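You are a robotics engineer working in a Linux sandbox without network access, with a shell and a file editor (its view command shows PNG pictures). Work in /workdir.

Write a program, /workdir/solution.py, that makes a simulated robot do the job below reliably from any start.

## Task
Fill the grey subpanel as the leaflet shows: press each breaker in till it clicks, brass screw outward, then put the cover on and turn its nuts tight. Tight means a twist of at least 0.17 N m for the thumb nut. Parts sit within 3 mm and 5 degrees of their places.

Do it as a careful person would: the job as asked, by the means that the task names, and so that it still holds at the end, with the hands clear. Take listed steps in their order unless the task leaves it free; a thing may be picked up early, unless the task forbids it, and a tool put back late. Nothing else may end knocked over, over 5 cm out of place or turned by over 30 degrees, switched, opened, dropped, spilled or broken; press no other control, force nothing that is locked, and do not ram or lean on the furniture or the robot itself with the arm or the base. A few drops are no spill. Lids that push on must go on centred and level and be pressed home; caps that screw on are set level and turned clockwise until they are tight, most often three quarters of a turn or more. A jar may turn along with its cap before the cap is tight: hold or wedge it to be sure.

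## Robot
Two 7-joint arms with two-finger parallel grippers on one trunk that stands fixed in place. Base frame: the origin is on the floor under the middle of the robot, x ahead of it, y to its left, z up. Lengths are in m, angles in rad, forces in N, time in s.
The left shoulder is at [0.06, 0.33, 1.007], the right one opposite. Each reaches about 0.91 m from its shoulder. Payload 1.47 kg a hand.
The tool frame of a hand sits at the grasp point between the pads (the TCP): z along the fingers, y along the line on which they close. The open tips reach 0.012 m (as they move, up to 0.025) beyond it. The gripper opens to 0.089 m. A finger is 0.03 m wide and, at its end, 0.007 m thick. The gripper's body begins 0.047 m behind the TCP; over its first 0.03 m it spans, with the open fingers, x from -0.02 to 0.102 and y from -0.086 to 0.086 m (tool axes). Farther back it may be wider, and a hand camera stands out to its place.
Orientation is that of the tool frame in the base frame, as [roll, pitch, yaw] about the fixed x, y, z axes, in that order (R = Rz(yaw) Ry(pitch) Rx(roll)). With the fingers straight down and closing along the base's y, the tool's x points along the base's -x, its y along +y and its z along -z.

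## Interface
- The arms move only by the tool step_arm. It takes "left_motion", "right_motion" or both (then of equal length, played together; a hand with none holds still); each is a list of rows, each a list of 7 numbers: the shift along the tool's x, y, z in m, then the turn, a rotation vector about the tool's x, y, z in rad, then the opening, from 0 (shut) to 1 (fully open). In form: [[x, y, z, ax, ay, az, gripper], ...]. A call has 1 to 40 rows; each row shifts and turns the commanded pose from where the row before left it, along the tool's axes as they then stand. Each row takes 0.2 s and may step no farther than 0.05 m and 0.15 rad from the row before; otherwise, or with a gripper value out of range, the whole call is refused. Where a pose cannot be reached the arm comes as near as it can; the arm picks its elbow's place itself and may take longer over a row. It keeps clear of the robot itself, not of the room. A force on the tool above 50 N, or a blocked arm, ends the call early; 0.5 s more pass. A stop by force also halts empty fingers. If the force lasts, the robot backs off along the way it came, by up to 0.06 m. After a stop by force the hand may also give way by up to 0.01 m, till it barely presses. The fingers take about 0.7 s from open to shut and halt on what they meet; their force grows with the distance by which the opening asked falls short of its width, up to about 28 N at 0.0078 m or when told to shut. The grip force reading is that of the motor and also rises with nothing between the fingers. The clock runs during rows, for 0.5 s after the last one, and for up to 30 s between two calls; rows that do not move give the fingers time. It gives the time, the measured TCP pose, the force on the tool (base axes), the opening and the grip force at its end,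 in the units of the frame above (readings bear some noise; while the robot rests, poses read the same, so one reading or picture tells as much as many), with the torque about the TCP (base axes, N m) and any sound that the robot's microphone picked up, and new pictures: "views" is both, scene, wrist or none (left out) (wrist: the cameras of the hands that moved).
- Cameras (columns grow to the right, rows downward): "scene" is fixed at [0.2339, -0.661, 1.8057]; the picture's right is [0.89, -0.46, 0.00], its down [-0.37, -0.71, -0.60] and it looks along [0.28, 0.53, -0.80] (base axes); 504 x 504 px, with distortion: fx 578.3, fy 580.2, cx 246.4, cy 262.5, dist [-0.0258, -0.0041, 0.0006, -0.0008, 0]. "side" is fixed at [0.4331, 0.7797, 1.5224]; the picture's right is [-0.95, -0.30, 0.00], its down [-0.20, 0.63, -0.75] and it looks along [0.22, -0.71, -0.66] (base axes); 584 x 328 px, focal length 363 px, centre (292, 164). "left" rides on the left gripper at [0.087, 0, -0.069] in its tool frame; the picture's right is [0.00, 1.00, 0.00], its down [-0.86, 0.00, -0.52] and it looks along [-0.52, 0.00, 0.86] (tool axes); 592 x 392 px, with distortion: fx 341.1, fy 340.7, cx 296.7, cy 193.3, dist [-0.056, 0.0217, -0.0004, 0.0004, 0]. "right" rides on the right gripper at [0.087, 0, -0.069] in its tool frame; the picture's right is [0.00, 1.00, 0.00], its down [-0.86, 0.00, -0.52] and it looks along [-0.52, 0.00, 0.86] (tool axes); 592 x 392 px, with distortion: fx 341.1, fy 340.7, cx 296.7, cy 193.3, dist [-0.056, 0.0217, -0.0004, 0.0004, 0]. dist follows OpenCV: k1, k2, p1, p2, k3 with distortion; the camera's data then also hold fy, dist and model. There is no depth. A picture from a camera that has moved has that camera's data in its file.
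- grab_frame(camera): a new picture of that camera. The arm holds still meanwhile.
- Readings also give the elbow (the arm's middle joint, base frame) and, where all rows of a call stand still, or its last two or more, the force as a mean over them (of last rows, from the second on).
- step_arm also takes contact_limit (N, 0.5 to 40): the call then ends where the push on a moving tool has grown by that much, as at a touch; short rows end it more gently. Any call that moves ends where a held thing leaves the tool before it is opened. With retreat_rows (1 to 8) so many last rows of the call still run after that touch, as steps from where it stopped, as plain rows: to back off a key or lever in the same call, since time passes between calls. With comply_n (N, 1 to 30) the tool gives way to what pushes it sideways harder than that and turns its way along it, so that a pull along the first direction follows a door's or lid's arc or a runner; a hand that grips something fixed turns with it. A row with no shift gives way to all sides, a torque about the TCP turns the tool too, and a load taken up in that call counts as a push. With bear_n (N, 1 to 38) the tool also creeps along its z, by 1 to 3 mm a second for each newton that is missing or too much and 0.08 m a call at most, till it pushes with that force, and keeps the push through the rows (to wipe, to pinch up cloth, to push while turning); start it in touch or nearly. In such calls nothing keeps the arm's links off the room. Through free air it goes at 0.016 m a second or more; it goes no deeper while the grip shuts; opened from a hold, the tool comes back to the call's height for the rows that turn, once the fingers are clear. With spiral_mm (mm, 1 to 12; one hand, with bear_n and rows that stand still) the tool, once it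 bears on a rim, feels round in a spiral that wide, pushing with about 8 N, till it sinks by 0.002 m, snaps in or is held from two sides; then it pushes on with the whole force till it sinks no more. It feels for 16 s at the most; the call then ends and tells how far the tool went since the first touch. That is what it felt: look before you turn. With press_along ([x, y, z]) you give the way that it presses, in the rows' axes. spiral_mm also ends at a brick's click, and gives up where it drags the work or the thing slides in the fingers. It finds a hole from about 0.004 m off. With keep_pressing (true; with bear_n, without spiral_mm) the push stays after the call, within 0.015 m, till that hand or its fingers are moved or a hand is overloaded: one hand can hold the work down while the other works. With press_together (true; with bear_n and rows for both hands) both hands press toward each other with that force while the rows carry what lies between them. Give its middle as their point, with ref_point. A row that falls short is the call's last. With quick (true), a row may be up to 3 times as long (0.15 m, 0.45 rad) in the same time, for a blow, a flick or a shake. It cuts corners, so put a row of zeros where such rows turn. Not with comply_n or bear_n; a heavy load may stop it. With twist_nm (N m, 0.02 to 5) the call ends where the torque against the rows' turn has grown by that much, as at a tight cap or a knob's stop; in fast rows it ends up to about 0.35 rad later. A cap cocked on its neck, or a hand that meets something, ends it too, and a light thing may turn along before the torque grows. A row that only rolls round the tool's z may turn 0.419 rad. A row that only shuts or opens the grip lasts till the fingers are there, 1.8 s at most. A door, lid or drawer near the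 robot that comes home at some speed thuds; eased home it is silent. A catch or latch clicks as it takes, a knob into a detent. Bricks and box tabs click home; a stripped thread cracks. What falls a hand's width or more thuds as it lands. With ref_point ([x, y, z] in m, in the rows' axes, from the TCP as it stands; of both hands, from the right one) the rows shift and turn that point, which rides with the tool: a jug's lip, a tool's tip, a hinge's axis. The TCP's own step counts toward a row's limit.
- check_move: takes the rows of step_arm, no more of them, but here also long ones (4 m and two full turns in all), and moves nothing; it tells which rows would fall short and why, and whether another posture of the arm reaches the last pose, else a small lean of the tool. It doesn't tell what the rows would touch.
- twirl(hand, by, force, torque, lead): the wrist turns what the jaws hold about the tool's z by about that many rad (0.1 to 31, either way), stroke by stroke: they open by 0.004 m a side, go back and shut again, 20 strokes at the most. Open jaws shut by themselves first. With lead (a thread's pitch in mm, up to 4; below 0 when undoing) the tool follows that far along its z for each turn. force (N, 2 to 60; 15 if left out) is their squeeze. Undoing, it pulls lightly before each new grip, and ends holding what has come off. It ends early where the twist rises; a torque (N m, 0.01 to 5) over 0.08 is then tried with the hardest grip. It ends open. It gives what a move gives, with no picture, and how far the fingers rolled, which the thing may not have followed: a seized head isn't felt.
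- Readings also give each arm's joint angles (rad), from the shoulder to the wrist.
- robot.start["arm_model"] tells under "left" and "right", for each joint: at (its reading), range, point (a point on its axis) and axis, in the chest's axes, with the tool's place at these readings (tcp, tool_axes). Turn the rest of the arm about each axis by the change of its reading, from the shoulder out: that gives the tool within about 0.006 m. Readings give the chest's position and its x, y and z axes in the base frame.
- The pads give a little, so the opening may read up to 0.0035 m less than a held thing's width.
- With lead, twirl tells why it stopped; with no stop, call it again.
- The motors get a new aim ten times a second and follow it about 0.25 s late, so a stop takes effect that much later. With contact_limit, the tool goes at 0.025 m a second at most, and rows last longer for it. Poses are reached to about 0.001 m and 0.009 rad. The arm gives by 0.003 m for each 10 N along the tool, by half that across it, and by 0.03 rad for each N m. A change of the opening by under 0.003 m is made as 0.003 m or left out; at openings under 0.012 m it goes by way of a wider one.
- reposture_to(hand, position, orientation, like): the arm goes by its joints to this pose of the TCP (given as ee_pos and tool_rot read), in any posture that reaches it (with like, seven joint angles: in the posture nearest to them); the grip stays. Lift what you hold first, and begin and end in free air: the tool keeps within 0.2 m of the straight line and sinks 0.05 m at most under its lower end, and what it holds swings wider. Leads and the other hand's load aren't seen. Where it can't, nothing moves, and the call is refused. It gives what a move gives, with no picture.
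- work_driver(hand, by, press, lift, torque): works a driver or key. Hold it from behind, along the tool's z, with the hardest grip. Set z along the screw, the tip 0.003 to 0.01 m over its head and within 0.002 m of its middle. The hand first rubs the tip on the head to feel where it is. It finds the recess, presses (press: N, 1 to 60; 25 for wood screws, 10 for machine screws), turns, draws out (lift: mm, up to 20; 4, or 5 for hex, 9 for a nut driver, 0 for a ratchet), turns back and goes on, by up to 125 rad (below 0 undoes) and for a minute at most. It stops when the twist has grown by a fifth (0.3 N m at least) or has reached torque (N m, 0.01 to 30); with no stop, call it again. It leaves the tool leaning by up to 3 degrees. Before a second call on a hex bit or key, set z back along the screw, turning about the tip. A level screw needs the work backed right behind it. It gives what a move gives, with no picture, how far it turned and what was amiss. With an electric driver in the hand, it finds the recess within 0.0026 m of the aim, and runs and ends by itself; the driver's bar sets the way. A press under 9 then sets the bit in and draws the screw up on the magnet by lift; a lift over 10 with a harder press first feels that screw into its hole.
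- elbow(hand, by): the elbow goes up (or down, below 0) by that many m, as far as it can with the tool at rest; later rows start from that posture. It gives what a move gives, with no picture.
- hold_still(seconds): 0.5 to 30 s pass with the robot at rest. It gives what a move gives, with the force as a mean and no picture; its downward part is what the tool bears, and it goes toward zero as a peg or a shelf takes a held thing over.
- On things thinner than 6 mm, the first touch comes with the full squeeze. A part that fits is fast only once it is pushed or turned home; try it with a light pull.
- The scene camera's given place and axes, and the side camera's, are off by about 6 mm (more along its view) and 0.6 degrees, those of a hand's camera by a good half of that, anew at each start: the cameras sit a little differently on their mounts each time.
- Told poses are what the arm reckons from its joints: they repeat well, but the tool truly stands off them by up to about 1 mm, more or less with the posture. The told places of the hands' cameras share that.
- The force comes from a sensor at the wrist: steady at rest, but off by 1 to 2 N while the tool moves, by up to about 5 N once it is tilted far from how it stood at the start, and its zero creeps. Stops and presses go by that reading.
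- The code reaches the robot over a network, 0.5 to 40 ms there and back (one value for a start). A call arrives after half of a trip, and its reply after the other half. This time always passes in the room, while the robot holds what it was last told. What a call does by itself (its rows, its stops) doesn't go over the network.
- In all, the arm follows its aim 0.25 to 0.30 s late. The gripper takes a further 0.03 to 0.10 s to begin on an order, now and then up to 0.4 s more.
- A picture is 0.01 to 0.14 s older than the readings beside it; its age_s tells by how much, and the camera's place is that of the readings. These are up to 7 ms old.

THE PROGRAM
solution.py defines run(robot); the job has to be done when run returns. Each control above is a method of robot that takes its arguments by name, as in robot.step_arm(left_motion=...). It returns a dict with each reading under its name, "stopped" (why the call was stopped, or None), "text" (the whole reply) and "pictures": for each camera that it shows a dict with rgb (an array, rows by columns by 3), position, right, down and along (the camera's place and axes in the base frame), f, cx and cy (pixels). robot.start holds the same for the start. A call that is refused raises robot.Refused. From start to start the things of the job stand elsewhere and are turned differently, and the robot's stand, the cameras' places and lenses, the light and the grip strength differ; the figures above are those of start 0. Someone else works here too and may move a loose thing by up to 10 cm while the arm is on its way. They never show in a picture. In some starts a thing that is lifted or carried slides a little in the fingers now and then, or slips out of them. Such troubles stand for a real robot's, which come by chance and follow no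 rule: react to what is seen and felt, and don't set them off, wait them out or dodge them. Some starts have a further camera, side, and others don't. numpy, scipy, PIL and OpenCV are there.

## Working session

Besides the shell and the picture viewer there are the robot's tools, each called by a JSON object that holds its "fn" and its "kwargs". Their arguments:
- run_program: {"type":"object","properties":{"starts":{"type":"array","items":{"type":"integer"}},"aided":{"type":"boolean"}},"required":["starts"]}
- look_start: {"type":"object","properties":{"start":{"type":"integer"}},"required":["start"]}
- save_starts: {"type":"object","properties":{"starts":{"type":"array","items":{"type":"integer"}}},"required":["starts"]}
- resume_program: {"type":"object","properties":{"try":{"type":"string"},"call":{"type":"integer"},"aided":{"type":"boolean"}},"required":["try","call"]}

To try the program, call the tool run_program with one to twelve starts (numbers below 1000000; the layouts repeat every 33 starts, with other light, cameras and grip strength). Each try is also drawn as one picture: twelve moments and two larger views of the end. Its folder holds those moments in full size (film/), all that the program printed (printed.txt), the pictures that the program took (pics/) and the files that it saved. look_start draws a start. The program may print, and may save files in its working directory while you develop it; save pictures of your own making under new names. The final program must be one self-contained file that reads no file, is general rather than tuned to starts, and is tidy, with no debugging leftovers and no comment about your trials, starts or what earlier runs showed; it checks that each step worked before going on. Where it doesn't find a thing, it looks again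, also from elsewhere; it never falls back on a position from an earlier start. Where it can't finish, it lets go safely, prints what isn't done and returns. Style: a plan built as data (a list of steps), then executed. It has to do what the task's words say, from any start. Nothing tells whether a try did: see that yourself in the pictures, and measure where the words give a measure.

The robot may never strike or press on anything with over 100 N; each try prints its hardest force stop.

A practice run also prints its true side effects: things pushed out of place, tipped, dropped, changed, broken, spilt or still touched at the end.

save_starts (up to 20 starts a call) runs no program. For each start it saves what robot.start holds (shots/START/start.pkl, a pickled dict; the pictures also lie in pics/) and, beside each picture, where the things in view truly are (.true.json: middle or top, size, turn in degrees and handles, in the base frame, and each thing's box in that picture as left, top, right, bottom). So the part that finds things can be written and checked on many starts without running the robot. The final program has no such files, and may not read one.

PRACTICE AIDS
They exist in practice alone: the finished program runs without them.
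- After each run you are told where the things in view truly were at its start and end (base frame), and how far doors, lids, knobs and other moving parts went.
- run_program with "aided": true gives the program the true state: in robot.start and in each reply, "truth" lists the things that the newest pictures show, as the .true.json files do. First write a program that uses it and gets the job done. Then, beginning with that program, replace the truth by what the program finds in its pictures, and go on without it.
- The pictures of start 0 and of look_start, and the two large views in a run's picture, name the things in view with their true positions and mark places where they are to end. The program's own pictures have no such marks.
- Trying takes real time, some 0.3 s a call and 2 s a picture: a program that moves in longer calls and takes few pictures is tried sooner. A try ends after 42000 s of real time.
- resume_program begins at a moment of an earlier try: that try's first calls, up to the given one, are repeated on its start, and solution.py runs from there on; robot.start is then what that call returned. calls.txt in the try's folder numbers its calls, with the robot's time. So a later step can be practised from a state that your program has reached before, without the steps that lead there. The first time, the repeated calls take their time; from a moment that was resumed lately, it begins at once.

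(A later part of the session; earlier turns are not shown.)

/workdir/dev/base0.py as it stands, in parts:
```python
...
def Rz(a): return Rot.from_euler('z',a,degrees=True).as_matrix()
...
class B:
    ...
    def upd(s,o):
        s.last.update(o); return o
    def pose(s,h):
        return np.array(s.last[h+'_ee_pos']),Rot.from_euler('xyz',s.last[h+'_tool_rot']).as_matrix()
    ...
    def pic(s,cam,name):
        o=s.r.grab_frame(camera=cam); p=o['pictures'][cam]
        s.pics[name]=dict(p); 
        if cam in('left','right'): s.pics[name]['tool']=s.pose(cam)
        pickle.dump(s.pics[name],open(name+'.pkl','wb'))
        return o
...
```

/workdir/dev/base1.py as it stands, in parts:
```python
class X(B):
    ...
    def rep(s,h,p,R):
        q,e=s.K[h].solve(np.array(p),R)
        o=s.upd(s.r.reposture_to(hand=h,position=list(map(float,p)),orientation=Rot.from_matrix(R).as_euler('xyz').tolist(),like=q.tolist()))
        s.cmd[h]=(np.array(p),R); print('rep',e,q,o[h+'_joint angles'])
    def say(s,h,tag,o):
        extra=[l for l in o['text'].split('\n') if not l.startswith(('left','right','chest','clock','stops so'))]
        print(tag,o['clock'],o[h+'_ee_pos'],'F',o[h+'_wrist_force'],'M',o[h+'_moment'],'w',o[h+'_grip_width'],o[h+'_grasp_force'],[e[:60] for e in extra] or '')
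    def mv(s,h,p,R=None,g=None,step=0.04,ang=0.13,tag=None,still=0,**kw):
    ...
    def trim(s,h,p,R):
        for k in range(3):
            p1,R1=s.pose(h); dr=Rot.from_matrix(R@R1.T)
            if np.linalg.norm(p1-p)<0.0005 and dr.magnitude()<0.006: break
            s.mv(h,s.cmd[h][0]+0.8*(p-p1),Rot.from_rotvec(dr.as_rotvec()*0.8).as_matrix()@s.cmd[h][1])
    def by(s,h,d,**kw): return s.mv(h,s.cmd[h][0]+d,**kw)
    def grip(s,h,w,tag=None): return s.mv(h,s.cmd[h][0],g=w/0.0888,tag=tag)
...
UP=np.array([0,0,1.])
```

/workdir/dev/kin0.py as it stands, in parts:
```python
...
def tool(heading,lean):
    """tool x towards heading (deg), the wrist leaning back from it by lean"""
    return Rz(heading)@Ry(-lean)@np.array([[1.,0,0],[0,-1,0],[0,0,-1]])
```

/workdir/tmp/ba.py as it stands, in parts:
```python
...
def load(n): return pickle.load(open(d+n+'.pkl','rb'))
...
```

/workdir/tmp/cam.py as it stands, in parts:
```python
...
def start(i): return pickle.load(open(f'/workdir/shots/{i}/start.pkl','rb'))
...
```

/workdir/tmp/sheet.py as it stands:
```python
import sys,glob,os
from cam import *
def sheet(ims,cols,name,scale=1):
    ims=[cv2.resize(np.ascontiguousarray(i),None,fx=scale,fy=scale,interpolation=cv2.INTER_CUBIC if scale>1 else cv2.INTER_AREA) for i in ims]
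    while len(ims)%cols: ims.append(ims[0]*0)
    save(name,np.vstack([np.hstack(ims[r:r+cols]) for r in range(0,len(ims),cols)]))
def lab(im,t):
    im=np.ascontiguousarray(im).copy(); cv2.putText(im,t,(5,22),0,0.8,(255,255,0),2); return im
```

View /workdir/start0/pics/000_scene.png

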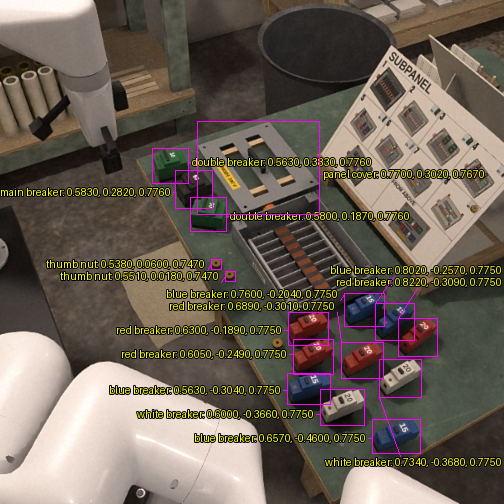

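View /workdir/start0/pics/000_side.png

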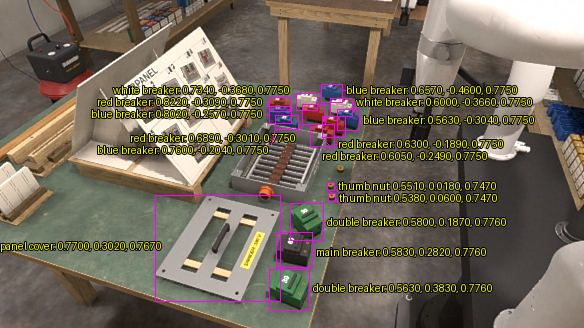

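```bash
cd /workdir && cat > dev/e6.py <<'EOF'
def run(robot):
    b=X(robot); h='left'
    R=tool(-90,20)
    def cp(x,y,z):   # lower pad corner below the bar
        return np.array([x,y,z])-R@[-0.015,0,0.0247]
    p=cp(0.770,0.302+0.004,0.74+0.022)
    b.rep(h,p+UP*0.08,R); b.grip(h,0.034); b.pic(h,'c0')
    b.mv(h,p,R,tag='down',contact_limit=8); b.trim(h,p,R); b.pic(h,'c1')
    b.grip(h,0,tag='grip'); b.by(h,UP*0.01,step=0.005,still=3,tag='lift'); b.pic(h,'c2')
    b.by(h,UP*0.10,step=0.02,still=3,tag='lift2'); o=b.pic(h,'c3'); print([t for t in o['truth'] if 'cover' in t['name']])
    q=p+[0.715-0.770,-0.020-0.302,0.0625-0.014]
    b.mv(h,q+UP*0.06,R,step=0.02,still=3,tag='over'); b.mv(h,q+UP*0.02,R); b.trim(h,q+UP*0.02,R); b.say(h,'trimmed',b.last);o=b.pic(h,'c4'); print([t for t in o['truth'] if 'cover' in t['name']])
    b.pic('scene','s4')
    b.by(h,-UP*0.03,step=0.003,contact_limit=5,tag='lower'); print(q); o=b.pic(h,'c5'); print([t for t in o['truth'] if 'cover' in t['name']])
    b.grip(h,0.034); b.by(h,UP*0.08); o=b.pic(h,'c6'); print([t for t in o['truth'] if 'cover' in t['name']])
    R=tool(-25,0)
    p=np.array([0.538,0.060,0.74+0.003+0.0247])
    b.mv(h,p+UP*0.12,R,g=0.036/0.0888); b.pic(h,'n0'); b.mv(h,p+UP*0.02); b.trim(h,p+UP*0.02,R); b.by(h,-UP*0.02,contact_limit=5,tag='at nut'); b.pic(h,'n1')
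    b.grip(h,0,tag='grip nut'); b.by(h,UP*0.11,still=3,tag='lift nut'); o=b.pic(h,'n2'); print([t for t in o['truth'] if 'nut' in t['name']])
    q=np.array([0.715-0.0955,-0.020+0.120,p[2]+0.0765])
    b.mv(h,q+UP*0.03); b.mv(h,q+UP*0.006); b.trim(h,q+UP*0.006,R); b.pic(h,'n3')
    b.by(h,-UP*0.02,step=0.002,contact_limit=3,tag='set nut'); print(q); o=b.pic(h,'n4'); print([t for t in o['truth'] if 'nut' in t['name']])
EOF
cat dev/base0.py dev/kin0.py dev/base1.py dev/e6.py > solution.py
```

```text
(no output)
```

{"fn": "run_program", "kwargs": {"starts": [0], "aided": true}}

```text
start 0: the program ran to its end; ended at 40 s after 39 calls; force stops 0; side effects: subpanel nut is still touched; picture: runs/011_start0/film.png
truly, at the start (base frame, m): main breaker middle [0.583, 0.282, 0.776], turned -87.0 degrees; red breaker middle [0.689, -0.301, 0.775], turned -90.0 degrees; red breaker middle [0.822, -0.309, 0.775], turned -81.0 degrees; blue breaker middle [0.76, -0.204, 0.775], turned -92.0 degrees; white breaker middle [0.734, -0.368, 0.775], turned -87.0 degrees; blue breaker middle [0.802, -0.257, 0.775], turned -83.0 degrees; blue breaker middle [0.563, -0.304, 0.775], turned -101.0 degrees; blue breaker middle [0.657, -0.46, 0.775], turned -99.0 degrees; red breaker middle [0.63, -0.189, 0.775], turned -94.0 degrees; double breaker middle [0.58, 0.187, 0.776], turned -127.0 degrees; white breaker middle [0.6, -0.366, 0.775], turned -95.0 degrees; red breaker middle [0.605, -0.249, 0.775], turned -92.0 degrees; double breaker middle [0.563, 0.383, 0.776], turned -97.0 degrees; panel cover middle [0.77, 0.302, 0.767], turned -90.0 degrees; thumb nut middle [0.538, 0.06, 0.747], turned -102.0 degrees; thumb nut middle [0.551, 0.018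, 0.747], turned -91.0 degrees
truly, at the end (base frame, m): main breaker middle [0.583, 0.282, 0.776], turned -87.0 degrees; red breaker middle [0.689, -0.301, 0.775], turned -90.0 degrees; red breaker middle [0.822, -0.309, 0.775], turned -81.0 degrees; blue breaker middle [0.76, -0.204, 0.775], turned -92.0 degrees; white breaker middle [0.734, -0.368, 0.775], turned -87.0 degrees; blue breaker middle [0.802, -0.257, 0.775], turned -83.0 degrees; blue breaker middle [0.563, -0.304, 0.775], turned -101.0 degrees; blue breaker middle [0.657, -0.46, 0.775], turned -99.0 degrees; red breaker middle [0.63, -0.189, 0.775], turned -94.0 degrees; double breaker middle [0.58, 0.187, 0.776], turned -127.0 degrees; white breaker middle [0.6, -0.366, 0.775], turned -95.0 degrees; red breaker middle [0.605, -0.249, 0.775], turned -92.0 degrees; double breaker middle [0.563, 0.383, 0.776], turned -97.0 degrees; panel cover middle [0.715, -0.021, 0.816], turned -90.0 degrees; thumb nut middle [0.619, 0.1, 0.822], turned -102.0 degrees; thumb nut middle [0.551, 0.018, 0.747], turned -91.0 degrees
rep 6.161779253736802e-16 [-0.0719  1.1052  0.0001  0.6482  0.352   1.4237 -1.7005] [-0.063, 1.103, -0.026, 0.654, 0.375, 1.424, -1.712]
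down 7.4 [0.7697, 0.3004, 0.7901] F [0.6, 0.5, 0.6] M [-0.05, 0.1, -0.04] w 0.034 0.1 
grip 8.5 [0.7697, 0.3005, 0.7903] F [-0.7, 0.5, 1.6] M [-0.12, 0.2, -0.12] w 0.0118 27.3 
lift 10.3 [0.7704, 0.3005, 0.8001] F [0.1, 0.3, -4.4] M [-0.05, 0.03, -0.01] w 0.0118 27.6 
lift2 12.4 [0.7699, 0.3007, 0.8998] F [0.1, 0.1, -4.2] M [-0.01, 0.03, -0.02] w 0.0118 27.7 
[{'name': 'panel cover', 'centre': [0.77, 0.302, 0.876], 'size': [0.27, 0.22, 0.026], 'yaw': -90.0, 'tilt': 0, 'foot_top_z': [0.863, 0.889]}]
over 17.0 [0.7152, -0.0222, 0.8978] F [0.4, -0.1, -4.3] M [0.0, 0.07, -0.04] w 0.0118 28.0 
trimmed 20.1 [0.7155, -0.0212, 0.8601] F [0.0, 0.0, -4.6] M [-0.01, 0.02, -0.01] w 0.0118 27.9 
[{'name': 'panel cover', 'centre': [0.716, -0.02, 0.837], 'size': [0.27, 0.22, 0.026], 'yaw': -90.0, 'tilt': 0, 'foot_top_z': [0.823, 0.85]}]
lower 22.7 [0.715, -0.0221, 0.8399] F [-0.3, 0.1, -2.0] M [0.04, -0.01, 0.02] w 0.0118 28.0 ['stopped in row 10 (left hand): the force on the tool changed']
[ 0.715  -0.0216  0.8388]
[{'name': 'panel cover', 'centre': [0.715, -0.021, 0.816], 'size': [0.27, 0.22, 0.026], 'yaw': -90.0, 'tilt': 0, 'foot_top_z': [0.803, 0.83]}]
[{'name': 'panel cover', 'centre': [0.715, -0.021, 0.816], 'size': [0.27, 0.22, 0.026], 'yaw': -90.0, 'tilt': 0, 'foot_top_z': [0.803, 0.829]}]
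at nut 30.5 [0.5384, 0.0601, 0.768] F [0.0, -0.2, 0.5] M [0.03, -0.01, 0.0] w 0.0366 0.1 
grip nut 31.6 [0.5384, 0.0601, 0.7681] F [0.0, -0.2, 0.2] M [0.03, 0.0, 0.0] w 0.0211 27.5 
lift nut 33.4 [0.5373, 0.0601, 0.8775] F [0.2, 0.0, -0.1] M [0.0, 0.03, -0.01] w 0.0211 27.5 
[{'name': 'thumb nut', 'centre': [0.537, 0.061, 0.857], 'size': [0.022, 0.022, 0.015], 'yaw': -102.0, 'tilt': 0, 'foot_top_z': [0.85, 0.865]}, {'name': 'thumb nut', 'centre': [0.551, 0.018, 0.747], 'size': [0.022, 0.022, 0.015], 'yaw': -91.0, 'tilt': 0, 'foot_top_z': [0.74, 0.755]}]
set nut 39.5 [0.6202, 0.0993, 0.8424] F [1.0, -0.6, -0.5] M [-0.03, 0.0, 0.0] w 0.0211 27.8 ['stopped in row 6 (left hand): the force on the tool changed ']
[0.6195 0.1    0.8442]
[{'name': 'thumb nut', 'centre': [0.619, 0.1, 0.822], 'size': [0.022, 0.022, 0.015], 'yaw': -102.0, 'tilt': 0, 'foot_top_z': [0.814, 0.83]}, {'name': 'thumb nut', 'centre': [0.551, 0.018, 0.747], 'size': [0.022, 0.022, 0.015], 'yaw': -91.0, 'tilt': 0, 'foot_top_z': [0.74, 0.755]}]
```

```bash
cd /workdir/tmp && cat > v.py <<'EOF'
import sys
from sheet import *
d=sys.argv[1]; cols=int(sys.argv[2]); ims=[lab(cv2.resize(pickle.load(open(f'{d}/{n}.pkl','rb'))['rgb'],(592,392)),n) for n in sys.argv[3:]]
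sheet(ims,cols,'a.png')
EOF
python3 v.py ../runs/011_start0 3 c0 c1 c3 c4 c5 c6 n0 n2 n3; tail -8 ../runs/011_start0/calls.txt | cut -c1-200
```

```text
32 34.6 s step_arm
33 35.5 s step_arm
34 36.3 s step_arm
35 37.0 s step_arm
36 37.7 s step_arm
37 37.7 s grab_frame
38 39.5 s step_arm
39 39.5 s grab_frame
```

View /workdir/tmp/a.png

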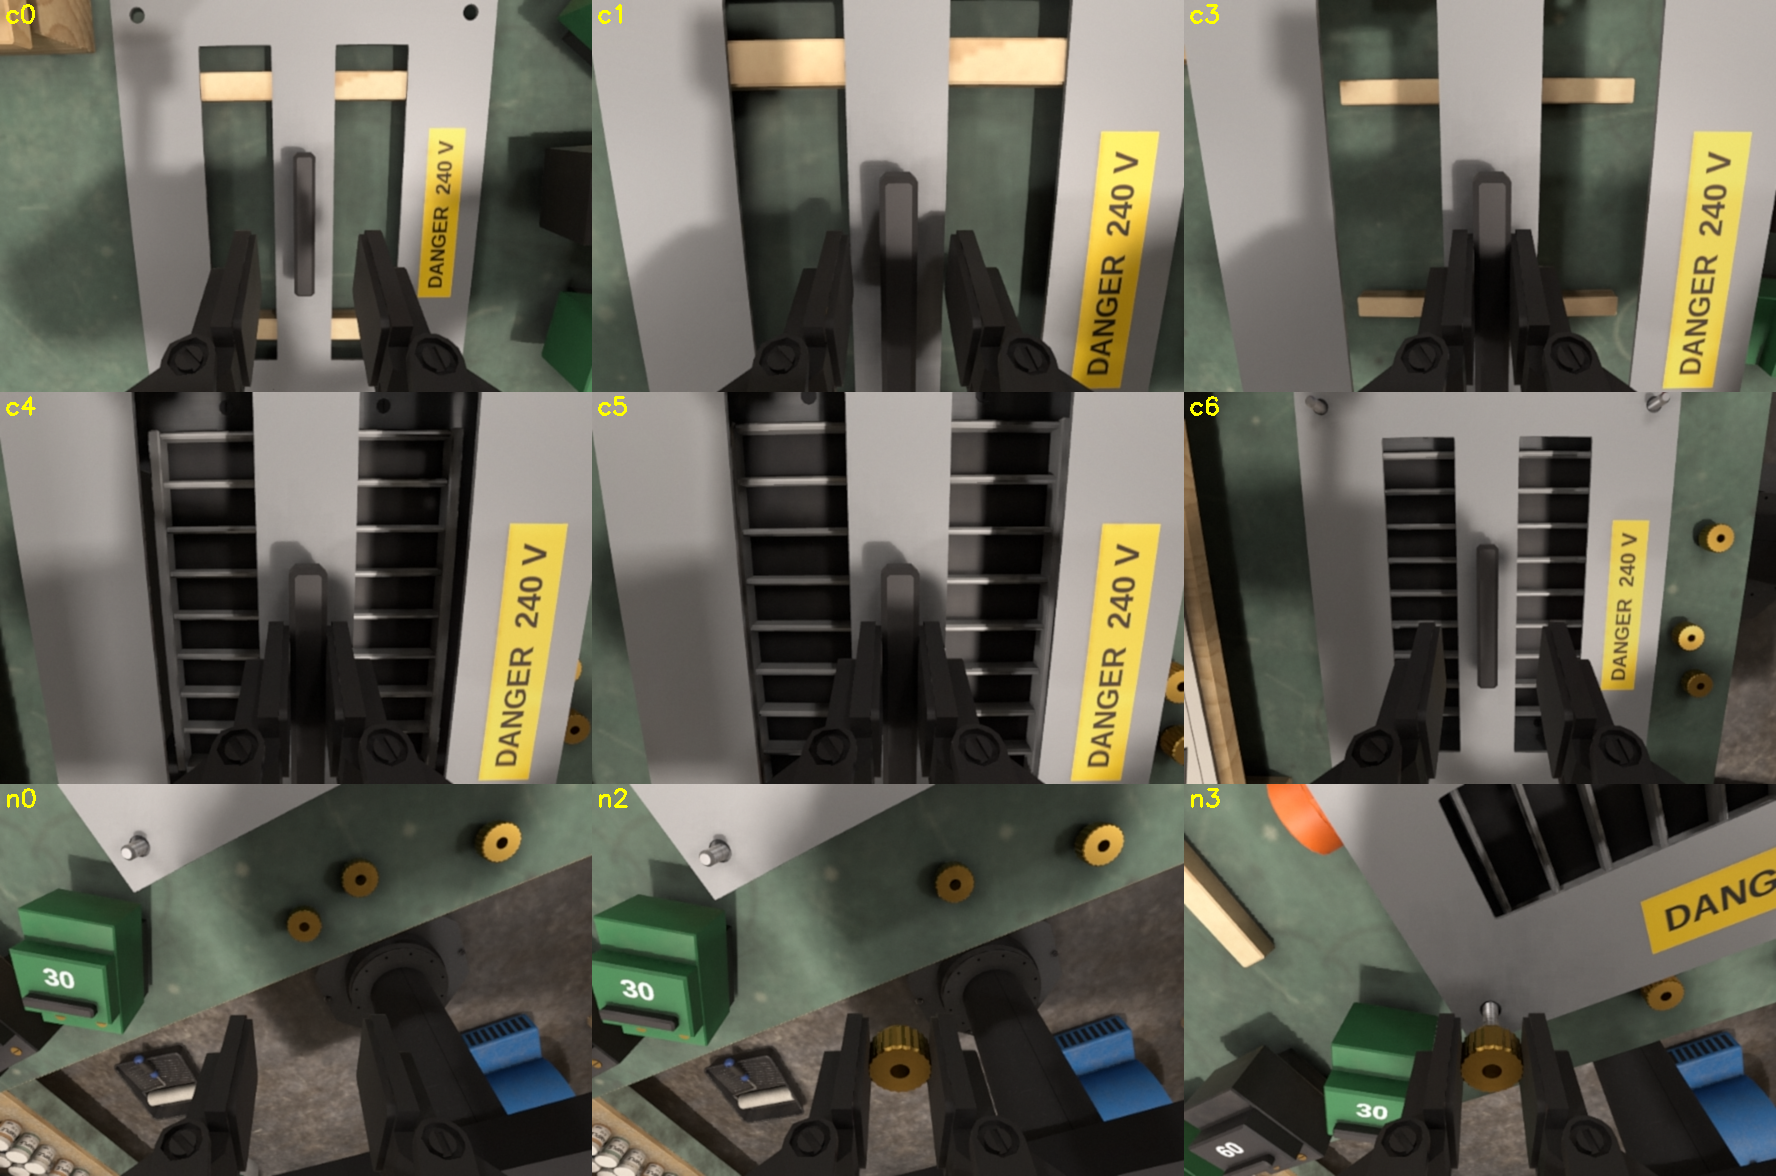

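```bash
cd /workdir && cat > dev/e7.py <<'EOF'
def run(robot):
    if 'arm_model' not in robot.start: robot.start['arm_model']=pickle.load(open('/workdir/shots/0/start.pkl','rb'))['arm_model']
    b=X(robot); h='left'; b.g[h]=0
    def nut():
        o=b.pic(h,'t'); print('   ',[(t['centre'],t['yaw'],t['tilt']) for t in o['truth'] if 'nut' in t['name'] and t['centre'][2]>0.8])
    for k in range(14):
        o=b.upd(robot.twirl(hand=h,by=3.14,force=15,torque=0.22,lead=1.0)); b.say(h,'twirl',o); print([l for l in o['text'].split('\n') if not l.startswith(('left','right','chest','clock','stops so'))], o[h+'_joint angles'][6]); nut()
        if o['stopped']: break
    print(o['text'])
EOF
cat dev/base0.py dev/kin0.py dev/base1.py dev/e7.py > solution.py
```

```text
(no output)
```

{"fn": "resume_program", "kwargs": {"try": "runs/011_start0", "call": 39, "aided": true}}

```text
start 0: the program ran to its end; ended at 259 s after 28 calls; force stops 0; side effects: none; picture: runs/012_start0/film.png
truly, at the start (base frame, m): main breaker middle [0.583, 0.282, 0.776], turned -87.0 degrees; red breaker middle [0.689, -0.301, 0.775], turned -90.0 degrees; red breaker middle [0.822, -0.309, 0.775], turned -81.0 degrees; blue breaker middle [0.76, -0.204, 0.775], turned -92.0 degrees; white breaker middle [0.734, -0.368, 0.775], turned -87.0 degrees; blue breaker middle [0.802, -0.257, 0.775], turned -83.0 degrees; blue breaker middle [0.563, -0.304, 0.775], turned -101.0 degrees; blue breaker middle [0.657, -0.46, 0.775], turned -99.0 degrees; red breaker middle [0.63, -0.189, 0.775], turned -94.0 degrees; double breaker middle [0.58, 0.187, 0.776], turned -127.0 degrees; white breaker middle [0.6, -0.366, 0.775], turned -95.0 degrees; red breaker middle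 [0.605, -0.249, 0.775], turned -92.0 degrees; double breaker middle [0.563, 0.383, 0.776], turned -97.0 degrees; panel cover middle [0.77, 0.302, 0.767], turned -90.0 degrees; thumb nut middle [0.538, 0.06, 0.747], turned -102.0 degrees; thumb nut middle [0.551, 0.018, 0.747], turned -91.0 degrees
truly, at the end (base frame, m): main breaker middle [0.583, 0.282, 0.776], turned -87.0 degrees; red breaker middle [0.689, -0.301, 0.775], turned -90.0 degrees; red breaker middle [0.822, -0.309, 0.775], turned -81.0 degrees; blue breaker middle [0.76, -0.204, 0.775], turned -92.0 degrees; white breaker middle [0.734, -0.368, 0.775], turned -87.0 degrees; blue breaker middle [0.802, -0.257, 0.775], turned -83.0 degrees; blue breaker middle [0.563, -0.304, 0.775], turned -101.0 degrees; blue breaker middle [0.657, -0.46, 0.775], turned -99.0 degrees; red breaker middle [0.63, -0.189, 0.775], turned -94.0 degrees; double breaker middle [0.58, 0.187, 0.776], turned -127.0 degrees; white breaker middle [0.6, -0.366, 0.775], turned -95.0 degrees; red breaker middle [0.605, -0.249, 0.775], turned -92.0 degrees; double breaker middle [0.563, 0.383, 0.776], turned -97.0 degrees; panel cover middle [0.715, -0.021, 0.816], turned -90.0 degrees; thumb nut middle [0.62, 0.1, 0.813], turned 76.0 degrees; thumb nut middle [0.551, 0.018, 0.747], turned -91.0 degrees
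203, 0.0996, 0.8391] F [0.3, 0.0, 0.1] M [-0.01, 0.05, -0.01] w 0.0326 0.0 ['fingers rolled: 3.142', 'strokes: 2']
['fingers rolled: 3.142', 'strokes: 2'] -2.883
    [([0.62, 0.1, 0.815], -99.0, 0)]
twirl 176.2 [0.6195, 0.0997, 0.8388] F [0.2, 0.2, 0.3] M [-0.04, 0.03, -0.02] w 0.0326 0.1 ['fingers rolled: 3.142', 'strokes: 2']
['fingers rolled: 3.142', 'strokes: 2'] -2.885
    [([0.62, 0.1, 0.815], 81.0, 0)]
twirl 192.5 [0.6198, 0.0997, 0.8383] F [0.3, 0.0, 0.3] M [-0.02, 0.04, -0.01] w 0.0326 0.0 ['fingers rolled: 3.142', 'strokes: 2']
['fingers rolled: 3.142', 'strokes: 2'] -2.887
    [([0.62, 0.1, 0.814], -99.0, 0)]
twirl 208.7 [0.6194, 0.0999, 0.838] F [0.3, 0.2, 0.0] M [-0.05, 0.05, -0.02] w 0.0326 0.1 ['fingers rolled: 3.142', 'strokes: 2']
['fingers rolled: 3.142', 'strokes: 2'] -2.887
    [([0.62, 0.1, 0.814], 81.0, 0)]
twirl 224.4 [0.6204, 0.0994, 0.8379] F [-0.1, 0.3, 0.6] M [-0.06, -0.01, -0.01] w 0.0326 0.0 ['fingers rolled: 3.142', 'strokes: 2']
['fingers rolled: 3.142', 'strokes: 2'] -2.887
    [([0.62, 0.1, 0.813], -99.0, 0)]
twirl 240.1 [0.6194, 0.0998, 0.8374] F [0.3, -0.3, 0.4] M [0.04, 0.05, -0.01] w 0.0326 0.0 ['fingers rolled: 3.142', 'strokes: 2']
['fingers rolled: 3.142', 'strokes: 2'] -2.882
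    [([0.62, 0.1, 0.813], 81.0, 0)]
twirl 259.3 [0.6196, 0.0998, 0.8373] F [0.5, -0.4, 0.2] M [0.05, 0.07, -0.01] w 0.0326 0.0 ['fingers rolled: 0.035', 'strokes: 2', 'stopped: the twist at the wrist rose to the torque asked for']
['fingers rolled: 0.035', 'strokes: 2', 'stopped: the twist at the wrist rose to the torque asked for'] -0.119
    [([0.62, 0.1, 0.813], 76.0, 0)]
clock: 259.3
left_ee_pos: [0.6196, 0.0998, 0.8373]
left_tool_rot: [3.136, -0.001, -0.564]
left_wrist_force: [0.5, -0.4, 0.2]
left_mean force: [0.39, -0.43, 0.23]
left_moment: [0.05, 0.07, -0.01]
left_grip_width: 0.0326
left_grasp_force: 0.0
left_joint angles: [0.271, 0.592, 0.145, 1.609, -0.093, 0.946, -0.119]
left_elbow: [0.2569, 0.2671, 1.221]
right_ee_pos: [0.4414, -0.6777, 1.0143]
right_tool_rot: [3.141, 0.0, -3.141]
right_wrist_force: [0.1, 0.0, -0.8]
right_mean force: [0.08, 0.03, -0.82]
right_moment: [0.0, 0.0, 0.0]
right_grip_width: 0.0888
right_grasp_force: 0.1
right_joint angles: [-0.241, 0.15, -0.538, 1.747, 0.08, 1.267, 2.344]
right_elbow: [0.1391, -0.3769, 1.2901]
chest position: [-0.0002, 0.0001, 1.0069]
chest axes: [[1.0, 0.0, 0.0], [0.0, 1.0, 0.0], [0.0, 0.0, 1.0]]
fingers rolled: 0.035
strokes: 2
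stopped: the twist at the wrist rose to the torque asked for
```

```bash
cd /workdir && grep -v "^\['fingers" runs/012_start0/printed.txt | head -30 | cut -c1-220; cat runs/012_start0/calls.txt | tail -32 | cut -c1-150
```

```text
twirl 47.7 [0.6196, 0.1006, 0.8431] F [0.0, -0.1, 0.3] M [0.02, 0.0, -0.01] w 0.0326 0.0 ['fingers rolled: 3.142', 'strokes: 2']
    [([0.62, 0.1, 0.819], 80.0, 0)]
twirl 64.0 [0.6204, 0.0994, 0.8425] F [-0.1, 0.0, -0.3] M [-0.01, -0.02, -0.01] w 0.0326 0.1 ['fingers rolled: 3.142', 'strokes: 2']
    [([0.62, 0.1, 0.818], -100.0, 0)]
twirl 80.2 [0.6194, 0.0997, 0.8422] F [0.2, -0.2, 0.3] M [0.02, 0.02, -0.02] w 0.0326 0.2 ['fingers rolled: 3.142', 'strokes: 2']
    [([0.62, 0.1, 0.818], 81.0, 0)]
twirl 96.0 [0.6206, 0.0993, 0.8415] F [0.0, -0.3, 0.1] M [0.02, -0.01, -0.01] w 0.0326 0.1 ['fingers rolled: 3.142', 'strokes: 2']
    [([0.62, 0.1, 0.817], -99.0, 0)]
twirl 112.3 [0.6198, 0.0995, 0.8408] F [-0.1, -0.3, 0.3] M [0.04, -0.02, -0.01] w 0.0326 0.0 ['fingers rolled: 3.142', 'strokes: 2']
    [([0.62, 0.1, 0.817], 81.0, 0)]
twirl 128.3 [0.6198, 0.0994, 0.8402] F [-0.2, -0.1, 0.0] M [0.01, -0.04, -0.01] w 0.0326 0.1 ['fingers rolled: 3.142', 'strokes: 2']
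    [([0.62, 0.1, 0.816], -99.0, 0)]
twirl 144.5 [0.6198, 0.0998, 0.8393] F [0.6, 0.0, 0.1] M [0.0, 0.08, -0.01] w 0.0326 0.1 ['fingers rolled: 3.142', 'strokes: 2']
    [([0.62, 0.1, 0.816], 80.0, 0)]
twirl 160.2 [0.6203, 0.0996, 0.8391] F [0.3, 0.0, 0.1] M [-0.01, 0.05, -0.01] w 0.0326 0.0 ['fingers rolled: 3.142', 'strokes: 2']
    [([0.62, 0.1, 0.815], -99.0, 0)]
twirl 176.2 [0.6195, 0.0997, 0.8388] F [0.2, 0.2, 0.3] M [-0.04, 0.03, -0.02] w 0.0326 0.1 ['fingers rolled: 3.142', 'strokes: 2']
    [([0.62, 0.1, 0.815], 81.0, 0)]
twirl 192.5 [0.6198, 0.0997, 0.8383] F [0.3, 0.0, 0.3] M [-0.02, 0.04, -0.01] w 0.0326 0.0 ['fingers rolled: 3.142', 'strokes: 2']
    [([0.62, 0.1, 0.814], -99.0, 0)]
twirl 208.7 [0.6194, 0.0999, 0.838] F [0.3, 0.2, 0.0] M [-0.05, 0.05, -0.02] w 0.0326 0.1 ['fingers rolled: 3.142', 'strokes: 2']
    [([0.62, 0.1, 0.814], 81.0, 0)]
twirl 224.4 [0.6204, 0.0994, 0.8379] F [-0.1, 0.3, 0.6] M [-0.06, -0.01, -0.01] w 0.0326 0.0 ['fingers rolled: 3.142', 'strokes: 2']
    [([0.62, 0.1, 0.813], -99.0, 0)]
twirl 240.1 [0.6194, 0.0998, 0.8374] F [0.3, -0.3, 0.4] M [0.04, 0.05, -0.01] w 0.0326 0.0 ['fingers rolled: 3.142', 'strokes: 2']
    [([0.62, 0.1, 0.813], 81.0, 0)]
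twirl 259.3 [0.6196, 0.0998, 0.8373] F [0.5, -0.4, 0.2] M [0.05, 0.07, -0.01] w 0.0326 0.0 ['fingers rolled: 0.035', 'strokes: 2', 'stopped: the twist at the wrist rose to the torque asked for']
    [([0.62, 0.1, 0.813], 76.0, 0)]
clock: 259.3
left_ee_pos: [0.6196, 0.0998, 0.8373]
36 37.7 s step_arm
37 37.7 s grab_frame
38 39.5 s step_arm
39 39.5 s grab_frame
40 47.7 s twirl
41 47.7 s grab_frame
42 64.0 s twirl
43 64.0 s grab_frame
44 80.2 s twirl
45 80.2 s grab_frame
46 96.0 s twirl
47 96.0 s grab_frame
48 112.3 s twirl
49 112.3 s grab_frame
50 128.3 s twirl
51 128.3 s grab_frame
52 144.5 s twirl
53 144.5 s grab_frame
54 160.2 s twirl
55 160.2 s grab_frame
56 176.2 s twirl
57 176.2 s grab_frame
58 192.5 s twirl
59 192.5 s grab_frame
60 208.7 s twirl
61 208.8 s grab_frame
62 224.4 s twirl
63 224.4 s grab_frame
64 240.1 s twirl
65 240.1 s grab_frame
66 259.3 s twirl
67 259.4 s grab_frame
```

```bash
cd /workdir && cat > dev/e8.py <<'EOF'
def run(robot):
    if 'arm_model' not in robot.start: robot.start['arm_model']=pickle.load(open('/workdir/shots/0/start.pkl','rb'))['arm_model']
    b=X(robot); h='left'
    def nut():
        o=b.pic(h,'t'); print('   ',[(t['centre'],t['yaw'],t['tilt']) for t in o['truth'] if 'nut' in t['name'] and t['centre'][2]>0.8])
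    b.grip(h,0,tag='grip')
    for k,a in enumerate([1]*6+[2]*5+[5]*4+[15]*3):
        b.mv(h,b.cmd[h][0],Rz(-a)@b.cmd[h][1],tag='turn %d'%a)
        if k%3==2: nut()
    b.grip(h,0.034,tag='open'); nut()
EOF
cat dev/base0.py dev/kin0.py dev/base1.py dev/e8.py > solution.py
```

```text
(no output)
```

{"fn": "resume_program", "kwargs": {"try": "runs/012_start0", "call": 65, "aided": true}}

```text
start 0: the program ran to its end; ended at 264 s after 27 calls; force stops 0; side effects: none; picture: runs/013_start0/film.png
truly, at the start (base frame, m): main breaker middle [0.583, 0.282, 0.776], turned -87.0 degrees; red breaker middle [0.689, -0.301, 0.775], turned -90.0 degrees; red breaker middle [0.822, -0.309, 0.775], turned -81.0 degrees; blue breaker middle [0.76, -0.204, 0.775], turned -92.0 degrees; white breaker middle [0.734, -0.368, 0.775], turned -87.0 degrees; blue breaker middle [0.802, -0.257, 0.775], turned -83.0 degrees; blue breaker middle [0.563, -0.304, 0.775], turned -101.0 degrees; blue breaker middle [0.657, -0.46, 0.775], turned -99.0 degrees; red breaker middle [0.63, -0.189, 0.775], turned -94.0 degrees; double breaker middle [0.58, 0.187, 0.776], turned -127.0 degrees; white breaker middle [0.6, -0.366, 0.775], turned -95.0 degrees; red breaker middle [0.605, -0.249, 0.775], turned -92.0 degrees; double breaker middle [0.563, 0.383, 0.776], turned -97.0 degrees; panel cover middle [0.77, 0.302, 0.767], turned -90.0 degrees; thumb nut middle [0.538, 0.06, 0.747], turned -102.0 degrees; thumb nut middle [0.551, 0.018, 0.747], turned -91.0 degrees
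truly, at the end (base frame, m): main breaker middle [0.583, 0.282, 0.776], turned -87.0 degrees; red breaker middle [0.689, -0.301, 0.775], turned -90.0 degrees; red breaker middle [0.822, -0.309, 0.775], turned -81.0 degrees; blue breaker middle [0.76, -0.204, 0.775], turned -92.0 degrees; white breaker middle [0.734, -0.368, 0.775], turned -87.0 degrees; blue breaker middle [0.802, -0.257, 0.775], turned -83.0 degrees; blue breaker middle [0.563, -0.304, 0.775], turned -101.0 degrees; blue breaker middle [0.657, -0.46, 0.775], turned -99.0 degrees; red breaker middle [0.63, -0.189, 0.775], turned -94.0 degrees; double breaker middle [0.58, 0.187, 0.776], turned -127.0 degrees; white breaker middle [0.6, -0.366, 0.775], turned -95.0 degrees; red breaker middle [0.605, -0.249, 0.775], turned -92.0 degrees; double breaker middle [0.563, 0.383, 0.776], turned -97.0 degrees; panel cover middle [0.715, -0.021, 0.816], turned -90.0 degrees; thumb nut middle [0.62, 0.1, 0.813], turned 76.0 degrees; thumb nut middle [0.551, 0.018, 0.747], turned -91.0 degrees
grip 248.5 [0.6198, 0.0999, 0.8394] F [0.0, 0.4, 0.9] M [0.08, 0.2, 0.05] w 0.0211 27.9 
turn 1 249.2 [0.6198, 0.0999, 0.8394] F [0.5, 0.0, 0.4] M [-0.05, 0.1, 0.18] w 0.0211 28.1 
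turn 1 249.9 [0.6199, 0.0999, 0.8394] F [1.4, -0.2, 0.4] M [-0.16, 0.03, 0.15] w 0.0211 28.1 
turn 1 250.7 [0.62, 0.1, 0.8394] F [0.6, 0.0, 0.2] M [-0.06, 0.05, 0.25] w 0.0215 28.3 
    [([0.62, 0.1, 0.813], 78.0, 0)]
turn 1 251.4 [0.62, 0.0999, 0.8394] F [0.3, 0.2, 0.0] M [-0.09, 0.05, 0.28] w 0.0215 27.1 
turn 1 252.1 [0.62, 0.1, 0.8394] F [0.5, 0.0, 0.2] M [0.0, 0.08, 0.27] w 0.0215 28.1 
turn 1 252.9 [0.62, 0.1, 0.8394] F [1.3, -0.3, 0.1] M [-0.14, 0.07, 0.27] w 0.0215 27.3 
    [([0.62, 0.1, 0.813], 78.0, 0)]
turn 2 253.6 [0.6201, 0.1, 0.8394] F [0.6, 0.1, 0.3] M [-0.11, 0.03, 0.22] w 0.0215 28.0 
turn 2 254.3 [0.6203, 0.1001, 0.8394] F [0.7, -0.2, 0.6] M [-0.11, 0.01, 0.21] w 0.0218 27.9 
turn 2 255.1 [0.6203, 0.1, 0.8394] F [0.8, -0.5, 0.4] M [0.0, 0.08, 0.23] w 0.0218 28.0 
    [([0.62, 0.1, 0.813], 77.0, 0)]
turn 2 255.8 [0.6202, 0.1, 0.8394] F [0.2, -0.3, 0.8] M [-0.02, 0.07, 0.18] w 0.0218 27.9 
turn 2 256.6 [0.6201, 0.0999, 0.8394] F [0.3, 0.1, 0.5] M [0.05, 0.12, 0.15] w 0.0218 28.6 
turn 5 257.3 [0.6203, 0.0999, 0.8394] F [0.7, -0.3, 0.2] M [-0.01, 0.09, 0.12] w 0.0218 28.0 
    [([0.62, 0.1, 0.813], 77.0, 0)]
turn 5 258.0 [0.6202, 0.0999, 0.8394] F [1.0, 0.1, 0.5] M [0.04, 0.15, 0.07] w 0.0215 27.8 
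turn 5 258.8 [0.6202, 0.0998, 0.8394] F [0.0, 0.1, 0.5] M [0.01, 0.07, 0.12] w 0.0211 27.5 
turn 5 259.5 [0.6203, 0.0999, 0.8394] F [0.9, -0.3, 0.7] M [0.06, 0.08, 0.2] w 0.0215 27.8 
    [([0.62, 0.1, 0.813], 77.0, 0)]
turn 15 260.6 [0.6203, 0.0997, 0.8394] F [0.5, -0.6, 0.4] M [0.04, 0.12, 0.1] w 0.0218 27.4 
turn 15 261.8 [0.6195, 0.1001, 0.8394] F [0.3, -0.1, 0.6] M [-0.05, 0.11, 0.25] w 0.0215 27.5 
turn 15 262.9 [0.6194, 0.1006, 0.8397] F [-2.1, 1.4, 0.9] M [0.08, 0.06, 0.06] w 0.0218 28.0 
    [([0.62, 0.1, 0.813], 76.0, 0)]
open 263.8 [0.6203, 0.1002, 0.8397] F [0.7, -0.3, 0.3] M [0.03, 0.1, -0.01] w 0.034 0.0 
    [([0.62, 0.1, 0.813], 76.0, 0)]
```

```bash
cd /workdir; ls -l --time-style=full-iso runs/011_start0/*.pkl runs/012_start0 runs/013_start0 | cut -c30-; ls -l --time-style=full-iso dev/e6.py dev/e7.py dev/e8.py
```

```text
87 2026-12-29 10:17:58.621673171 +0000 runs/011_start0/c0.pkl
87 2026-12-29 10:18:02.355306493 +0000 runs/011_start0/c1.pkl
87 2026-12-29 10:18:06.348347097 +0000 runs/011_start0/c2.pkl
87 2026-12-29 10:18:09.372387777 +0000 runs/011_start0/c3.pkl
87 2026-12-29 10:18:19.570385785 +0000 runs/011_start0/c4.pkl
87 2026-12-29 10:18:24.805226022 +0000 runs/011_start0/c5.pkl
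87 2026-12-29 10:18:27.200422187 +0000 runs/011_start0/c6.pkl
87 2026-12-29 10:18:29.417281748 +0000 runs/011_start0/n0.pkl
87 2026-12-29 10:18:32.149131725 +0000 runs/011_start0/n1.pkl
87 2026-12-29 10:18:35.977645617 +0000 runs/011_start0/n2.pkl
87 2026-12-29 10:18:42.049671316 +0000 runs/011_start0/n3.pkl
87 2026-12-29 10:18:45.307222528 +0000 runs/011_start0/n4.pkl
76 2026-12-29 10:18:20.051633385 +0000 runs/011_start0/s4.pkl



294 1970-01-01 00:00:00.000000000 +0000 calls.txt
096 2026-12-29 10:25:30.201653879 +0000 film
525 1970-01-01 00:00:00.000000000 +0000 film.png
096 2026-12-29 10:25:19.688613641 +0000 pics
018 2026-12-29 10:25:19.702582402 +0000 printed.txt
709 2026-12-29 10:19:47.123335360 +0000 solution.py
987 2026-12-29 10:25:19.702582402 +0000 t.pkl



809 1970-01-01 00:00:00.000000000 +0000 calls.txt
096 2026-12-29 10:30:48.681640273 +0000 film
955 1970-01-01 00:00:00.000000000 +0000 film.png
096 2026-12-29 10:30:37.400185688 +0000 pics
078 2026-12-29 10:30:37.413953079 +0000 printed.txt
593 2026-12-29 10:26:13.140119637 +0000 solution.py
987 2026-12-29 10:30:37.413953079 +0000 t.pkl
-rw-r--r-- 1 agent agent 1715 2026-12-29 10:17:36.149674131 +0000 dev/e6.py
-rw-r--r-- 1 agent agent  644 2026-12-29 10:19:29.045669308 +0000 dev/e7.py
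-rw-r--r-- 1 agent agent  528 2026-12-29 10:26:04.921652396 +0000 dev/e8.py
```

```bash
cd /workdir && cat > dev/e9.py <<'EOF'
def run(robot):
    t0=time.time()
    b=X(robot); h='left'
    R=tool(-90,20)
    def cp(x,y,z): return np.array([x,y,z])-R@[-0.015,0,0.0247]
    p=cp(0.770,0.302+0.004,0.74+0.022)
    b.rep(h,p+UP*0.08,R); b.grip(h,0.034)
    b.mv(h,p+UP*0.01,R); b.mv(h,p,R); b.trim(h,p,R)
    b.grip(h,0,tag='grip'); b.by(h,UP*0.11,step=0.02)
    q=p+[0.715-0.770,-0.020-0.302,0.0625-0.014]
    b.mv(h,q+UP*0.06,R); b.mv(h,q+UP*0.02,R); b.trim(h,q+UP*0.02,R)
    b.by(h,-UP*0.03,step=0.003,contact_limit=5,tag='lower'); print(q)
    b.grip(h,0.034); b.by(h,UP*0.08)
    def nut():
        o=b.pic(h,'t'); print('   ',[(t['centre'],t['yaw'],t['tilt']) for t in o['truth'] if 'nut' in t['name'] and t['centre'][2]>0.8])
    def at(x,y,z,hd):
        R=tool(hd,31); return np.array([x,y,z])-R@[-0.012,0,0.0247],R
    p,R=at(0.551,0.018,0.7435,-17)
    b.mv(h,p+UP*0.14,R,g=0.036/0.0888); b.mv(h,p+UP*0.02); b.trim(h,p+UP*0.02,R); b.by(h,-UP*0.02,contact_limit=5,tag='at nut')
    b.grip(h,0,tag='grip nut'); b.by(h,UP*0.13); b.pic(h,'n2')
    sx,sy=0.715+0.0955,0.1
    q,R=at(sx,sy,0.7435+0.0765,33)
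    b.mv(h,q+UP*0.05,R); b.mv(h,q+UP*0.006); b.trim(h,q+UP*0.006,R); b.pic(h,'n3')
    b.by(h,-UP*0.02,step=0.002,contact_limit=3,tag='set nut'); print(q); nut()
    z=0.7435+0.0765+b.pose(h)[0][2]-q[2]
    off=b.cmd[h][0]-b.pose(h)[0]; print(off); off=off*0
    def arc(h0,h1,z,g,n):
        rows=[]; p0,R0=b.cmd[h]
        for hd in np.linspace(h0,h1,n+1)[1:]:
            p,R=at(sx,sy,z,hd); rows.append([*map(float,R0.T@(p-p0)),*map(float,Rot.from_matrix(R0.T@R).as_rotvec()),g]); p0,R0=p,R
        b.cmd[h]=(p0,R0); b.g[h]=g; return rows
    z-=0.001
    for k in range(27):
        o=b.upd(robot.step_arm(left_motion=arc(33,-67,z,0,12))); b.say(h,'cw%d'%k,o)
        if k<3 or k>20 or k%5==0: nut()
        z=max(z-0.00028,0.8085)
        rows=[[0,0,0,0,0,0,0.4]]+arc(-67,33,z,0.4,5)+[[0,0,0,0,0,0,0.4]]*2+[[0,0,0,0,0,0,0]]
        o=b.upd(robot.step_arm(left_motion=rows,quick=True)); b.say(h,'  back',o)
    b.grip(h,0.036); b.by(h,UP*0.05); print('real',time.time()-t0)
EOF
cat dev/base0.py dev/kin0.py dev/base1.py dev/e9.py > solution.py
```

```text
(no output)
```

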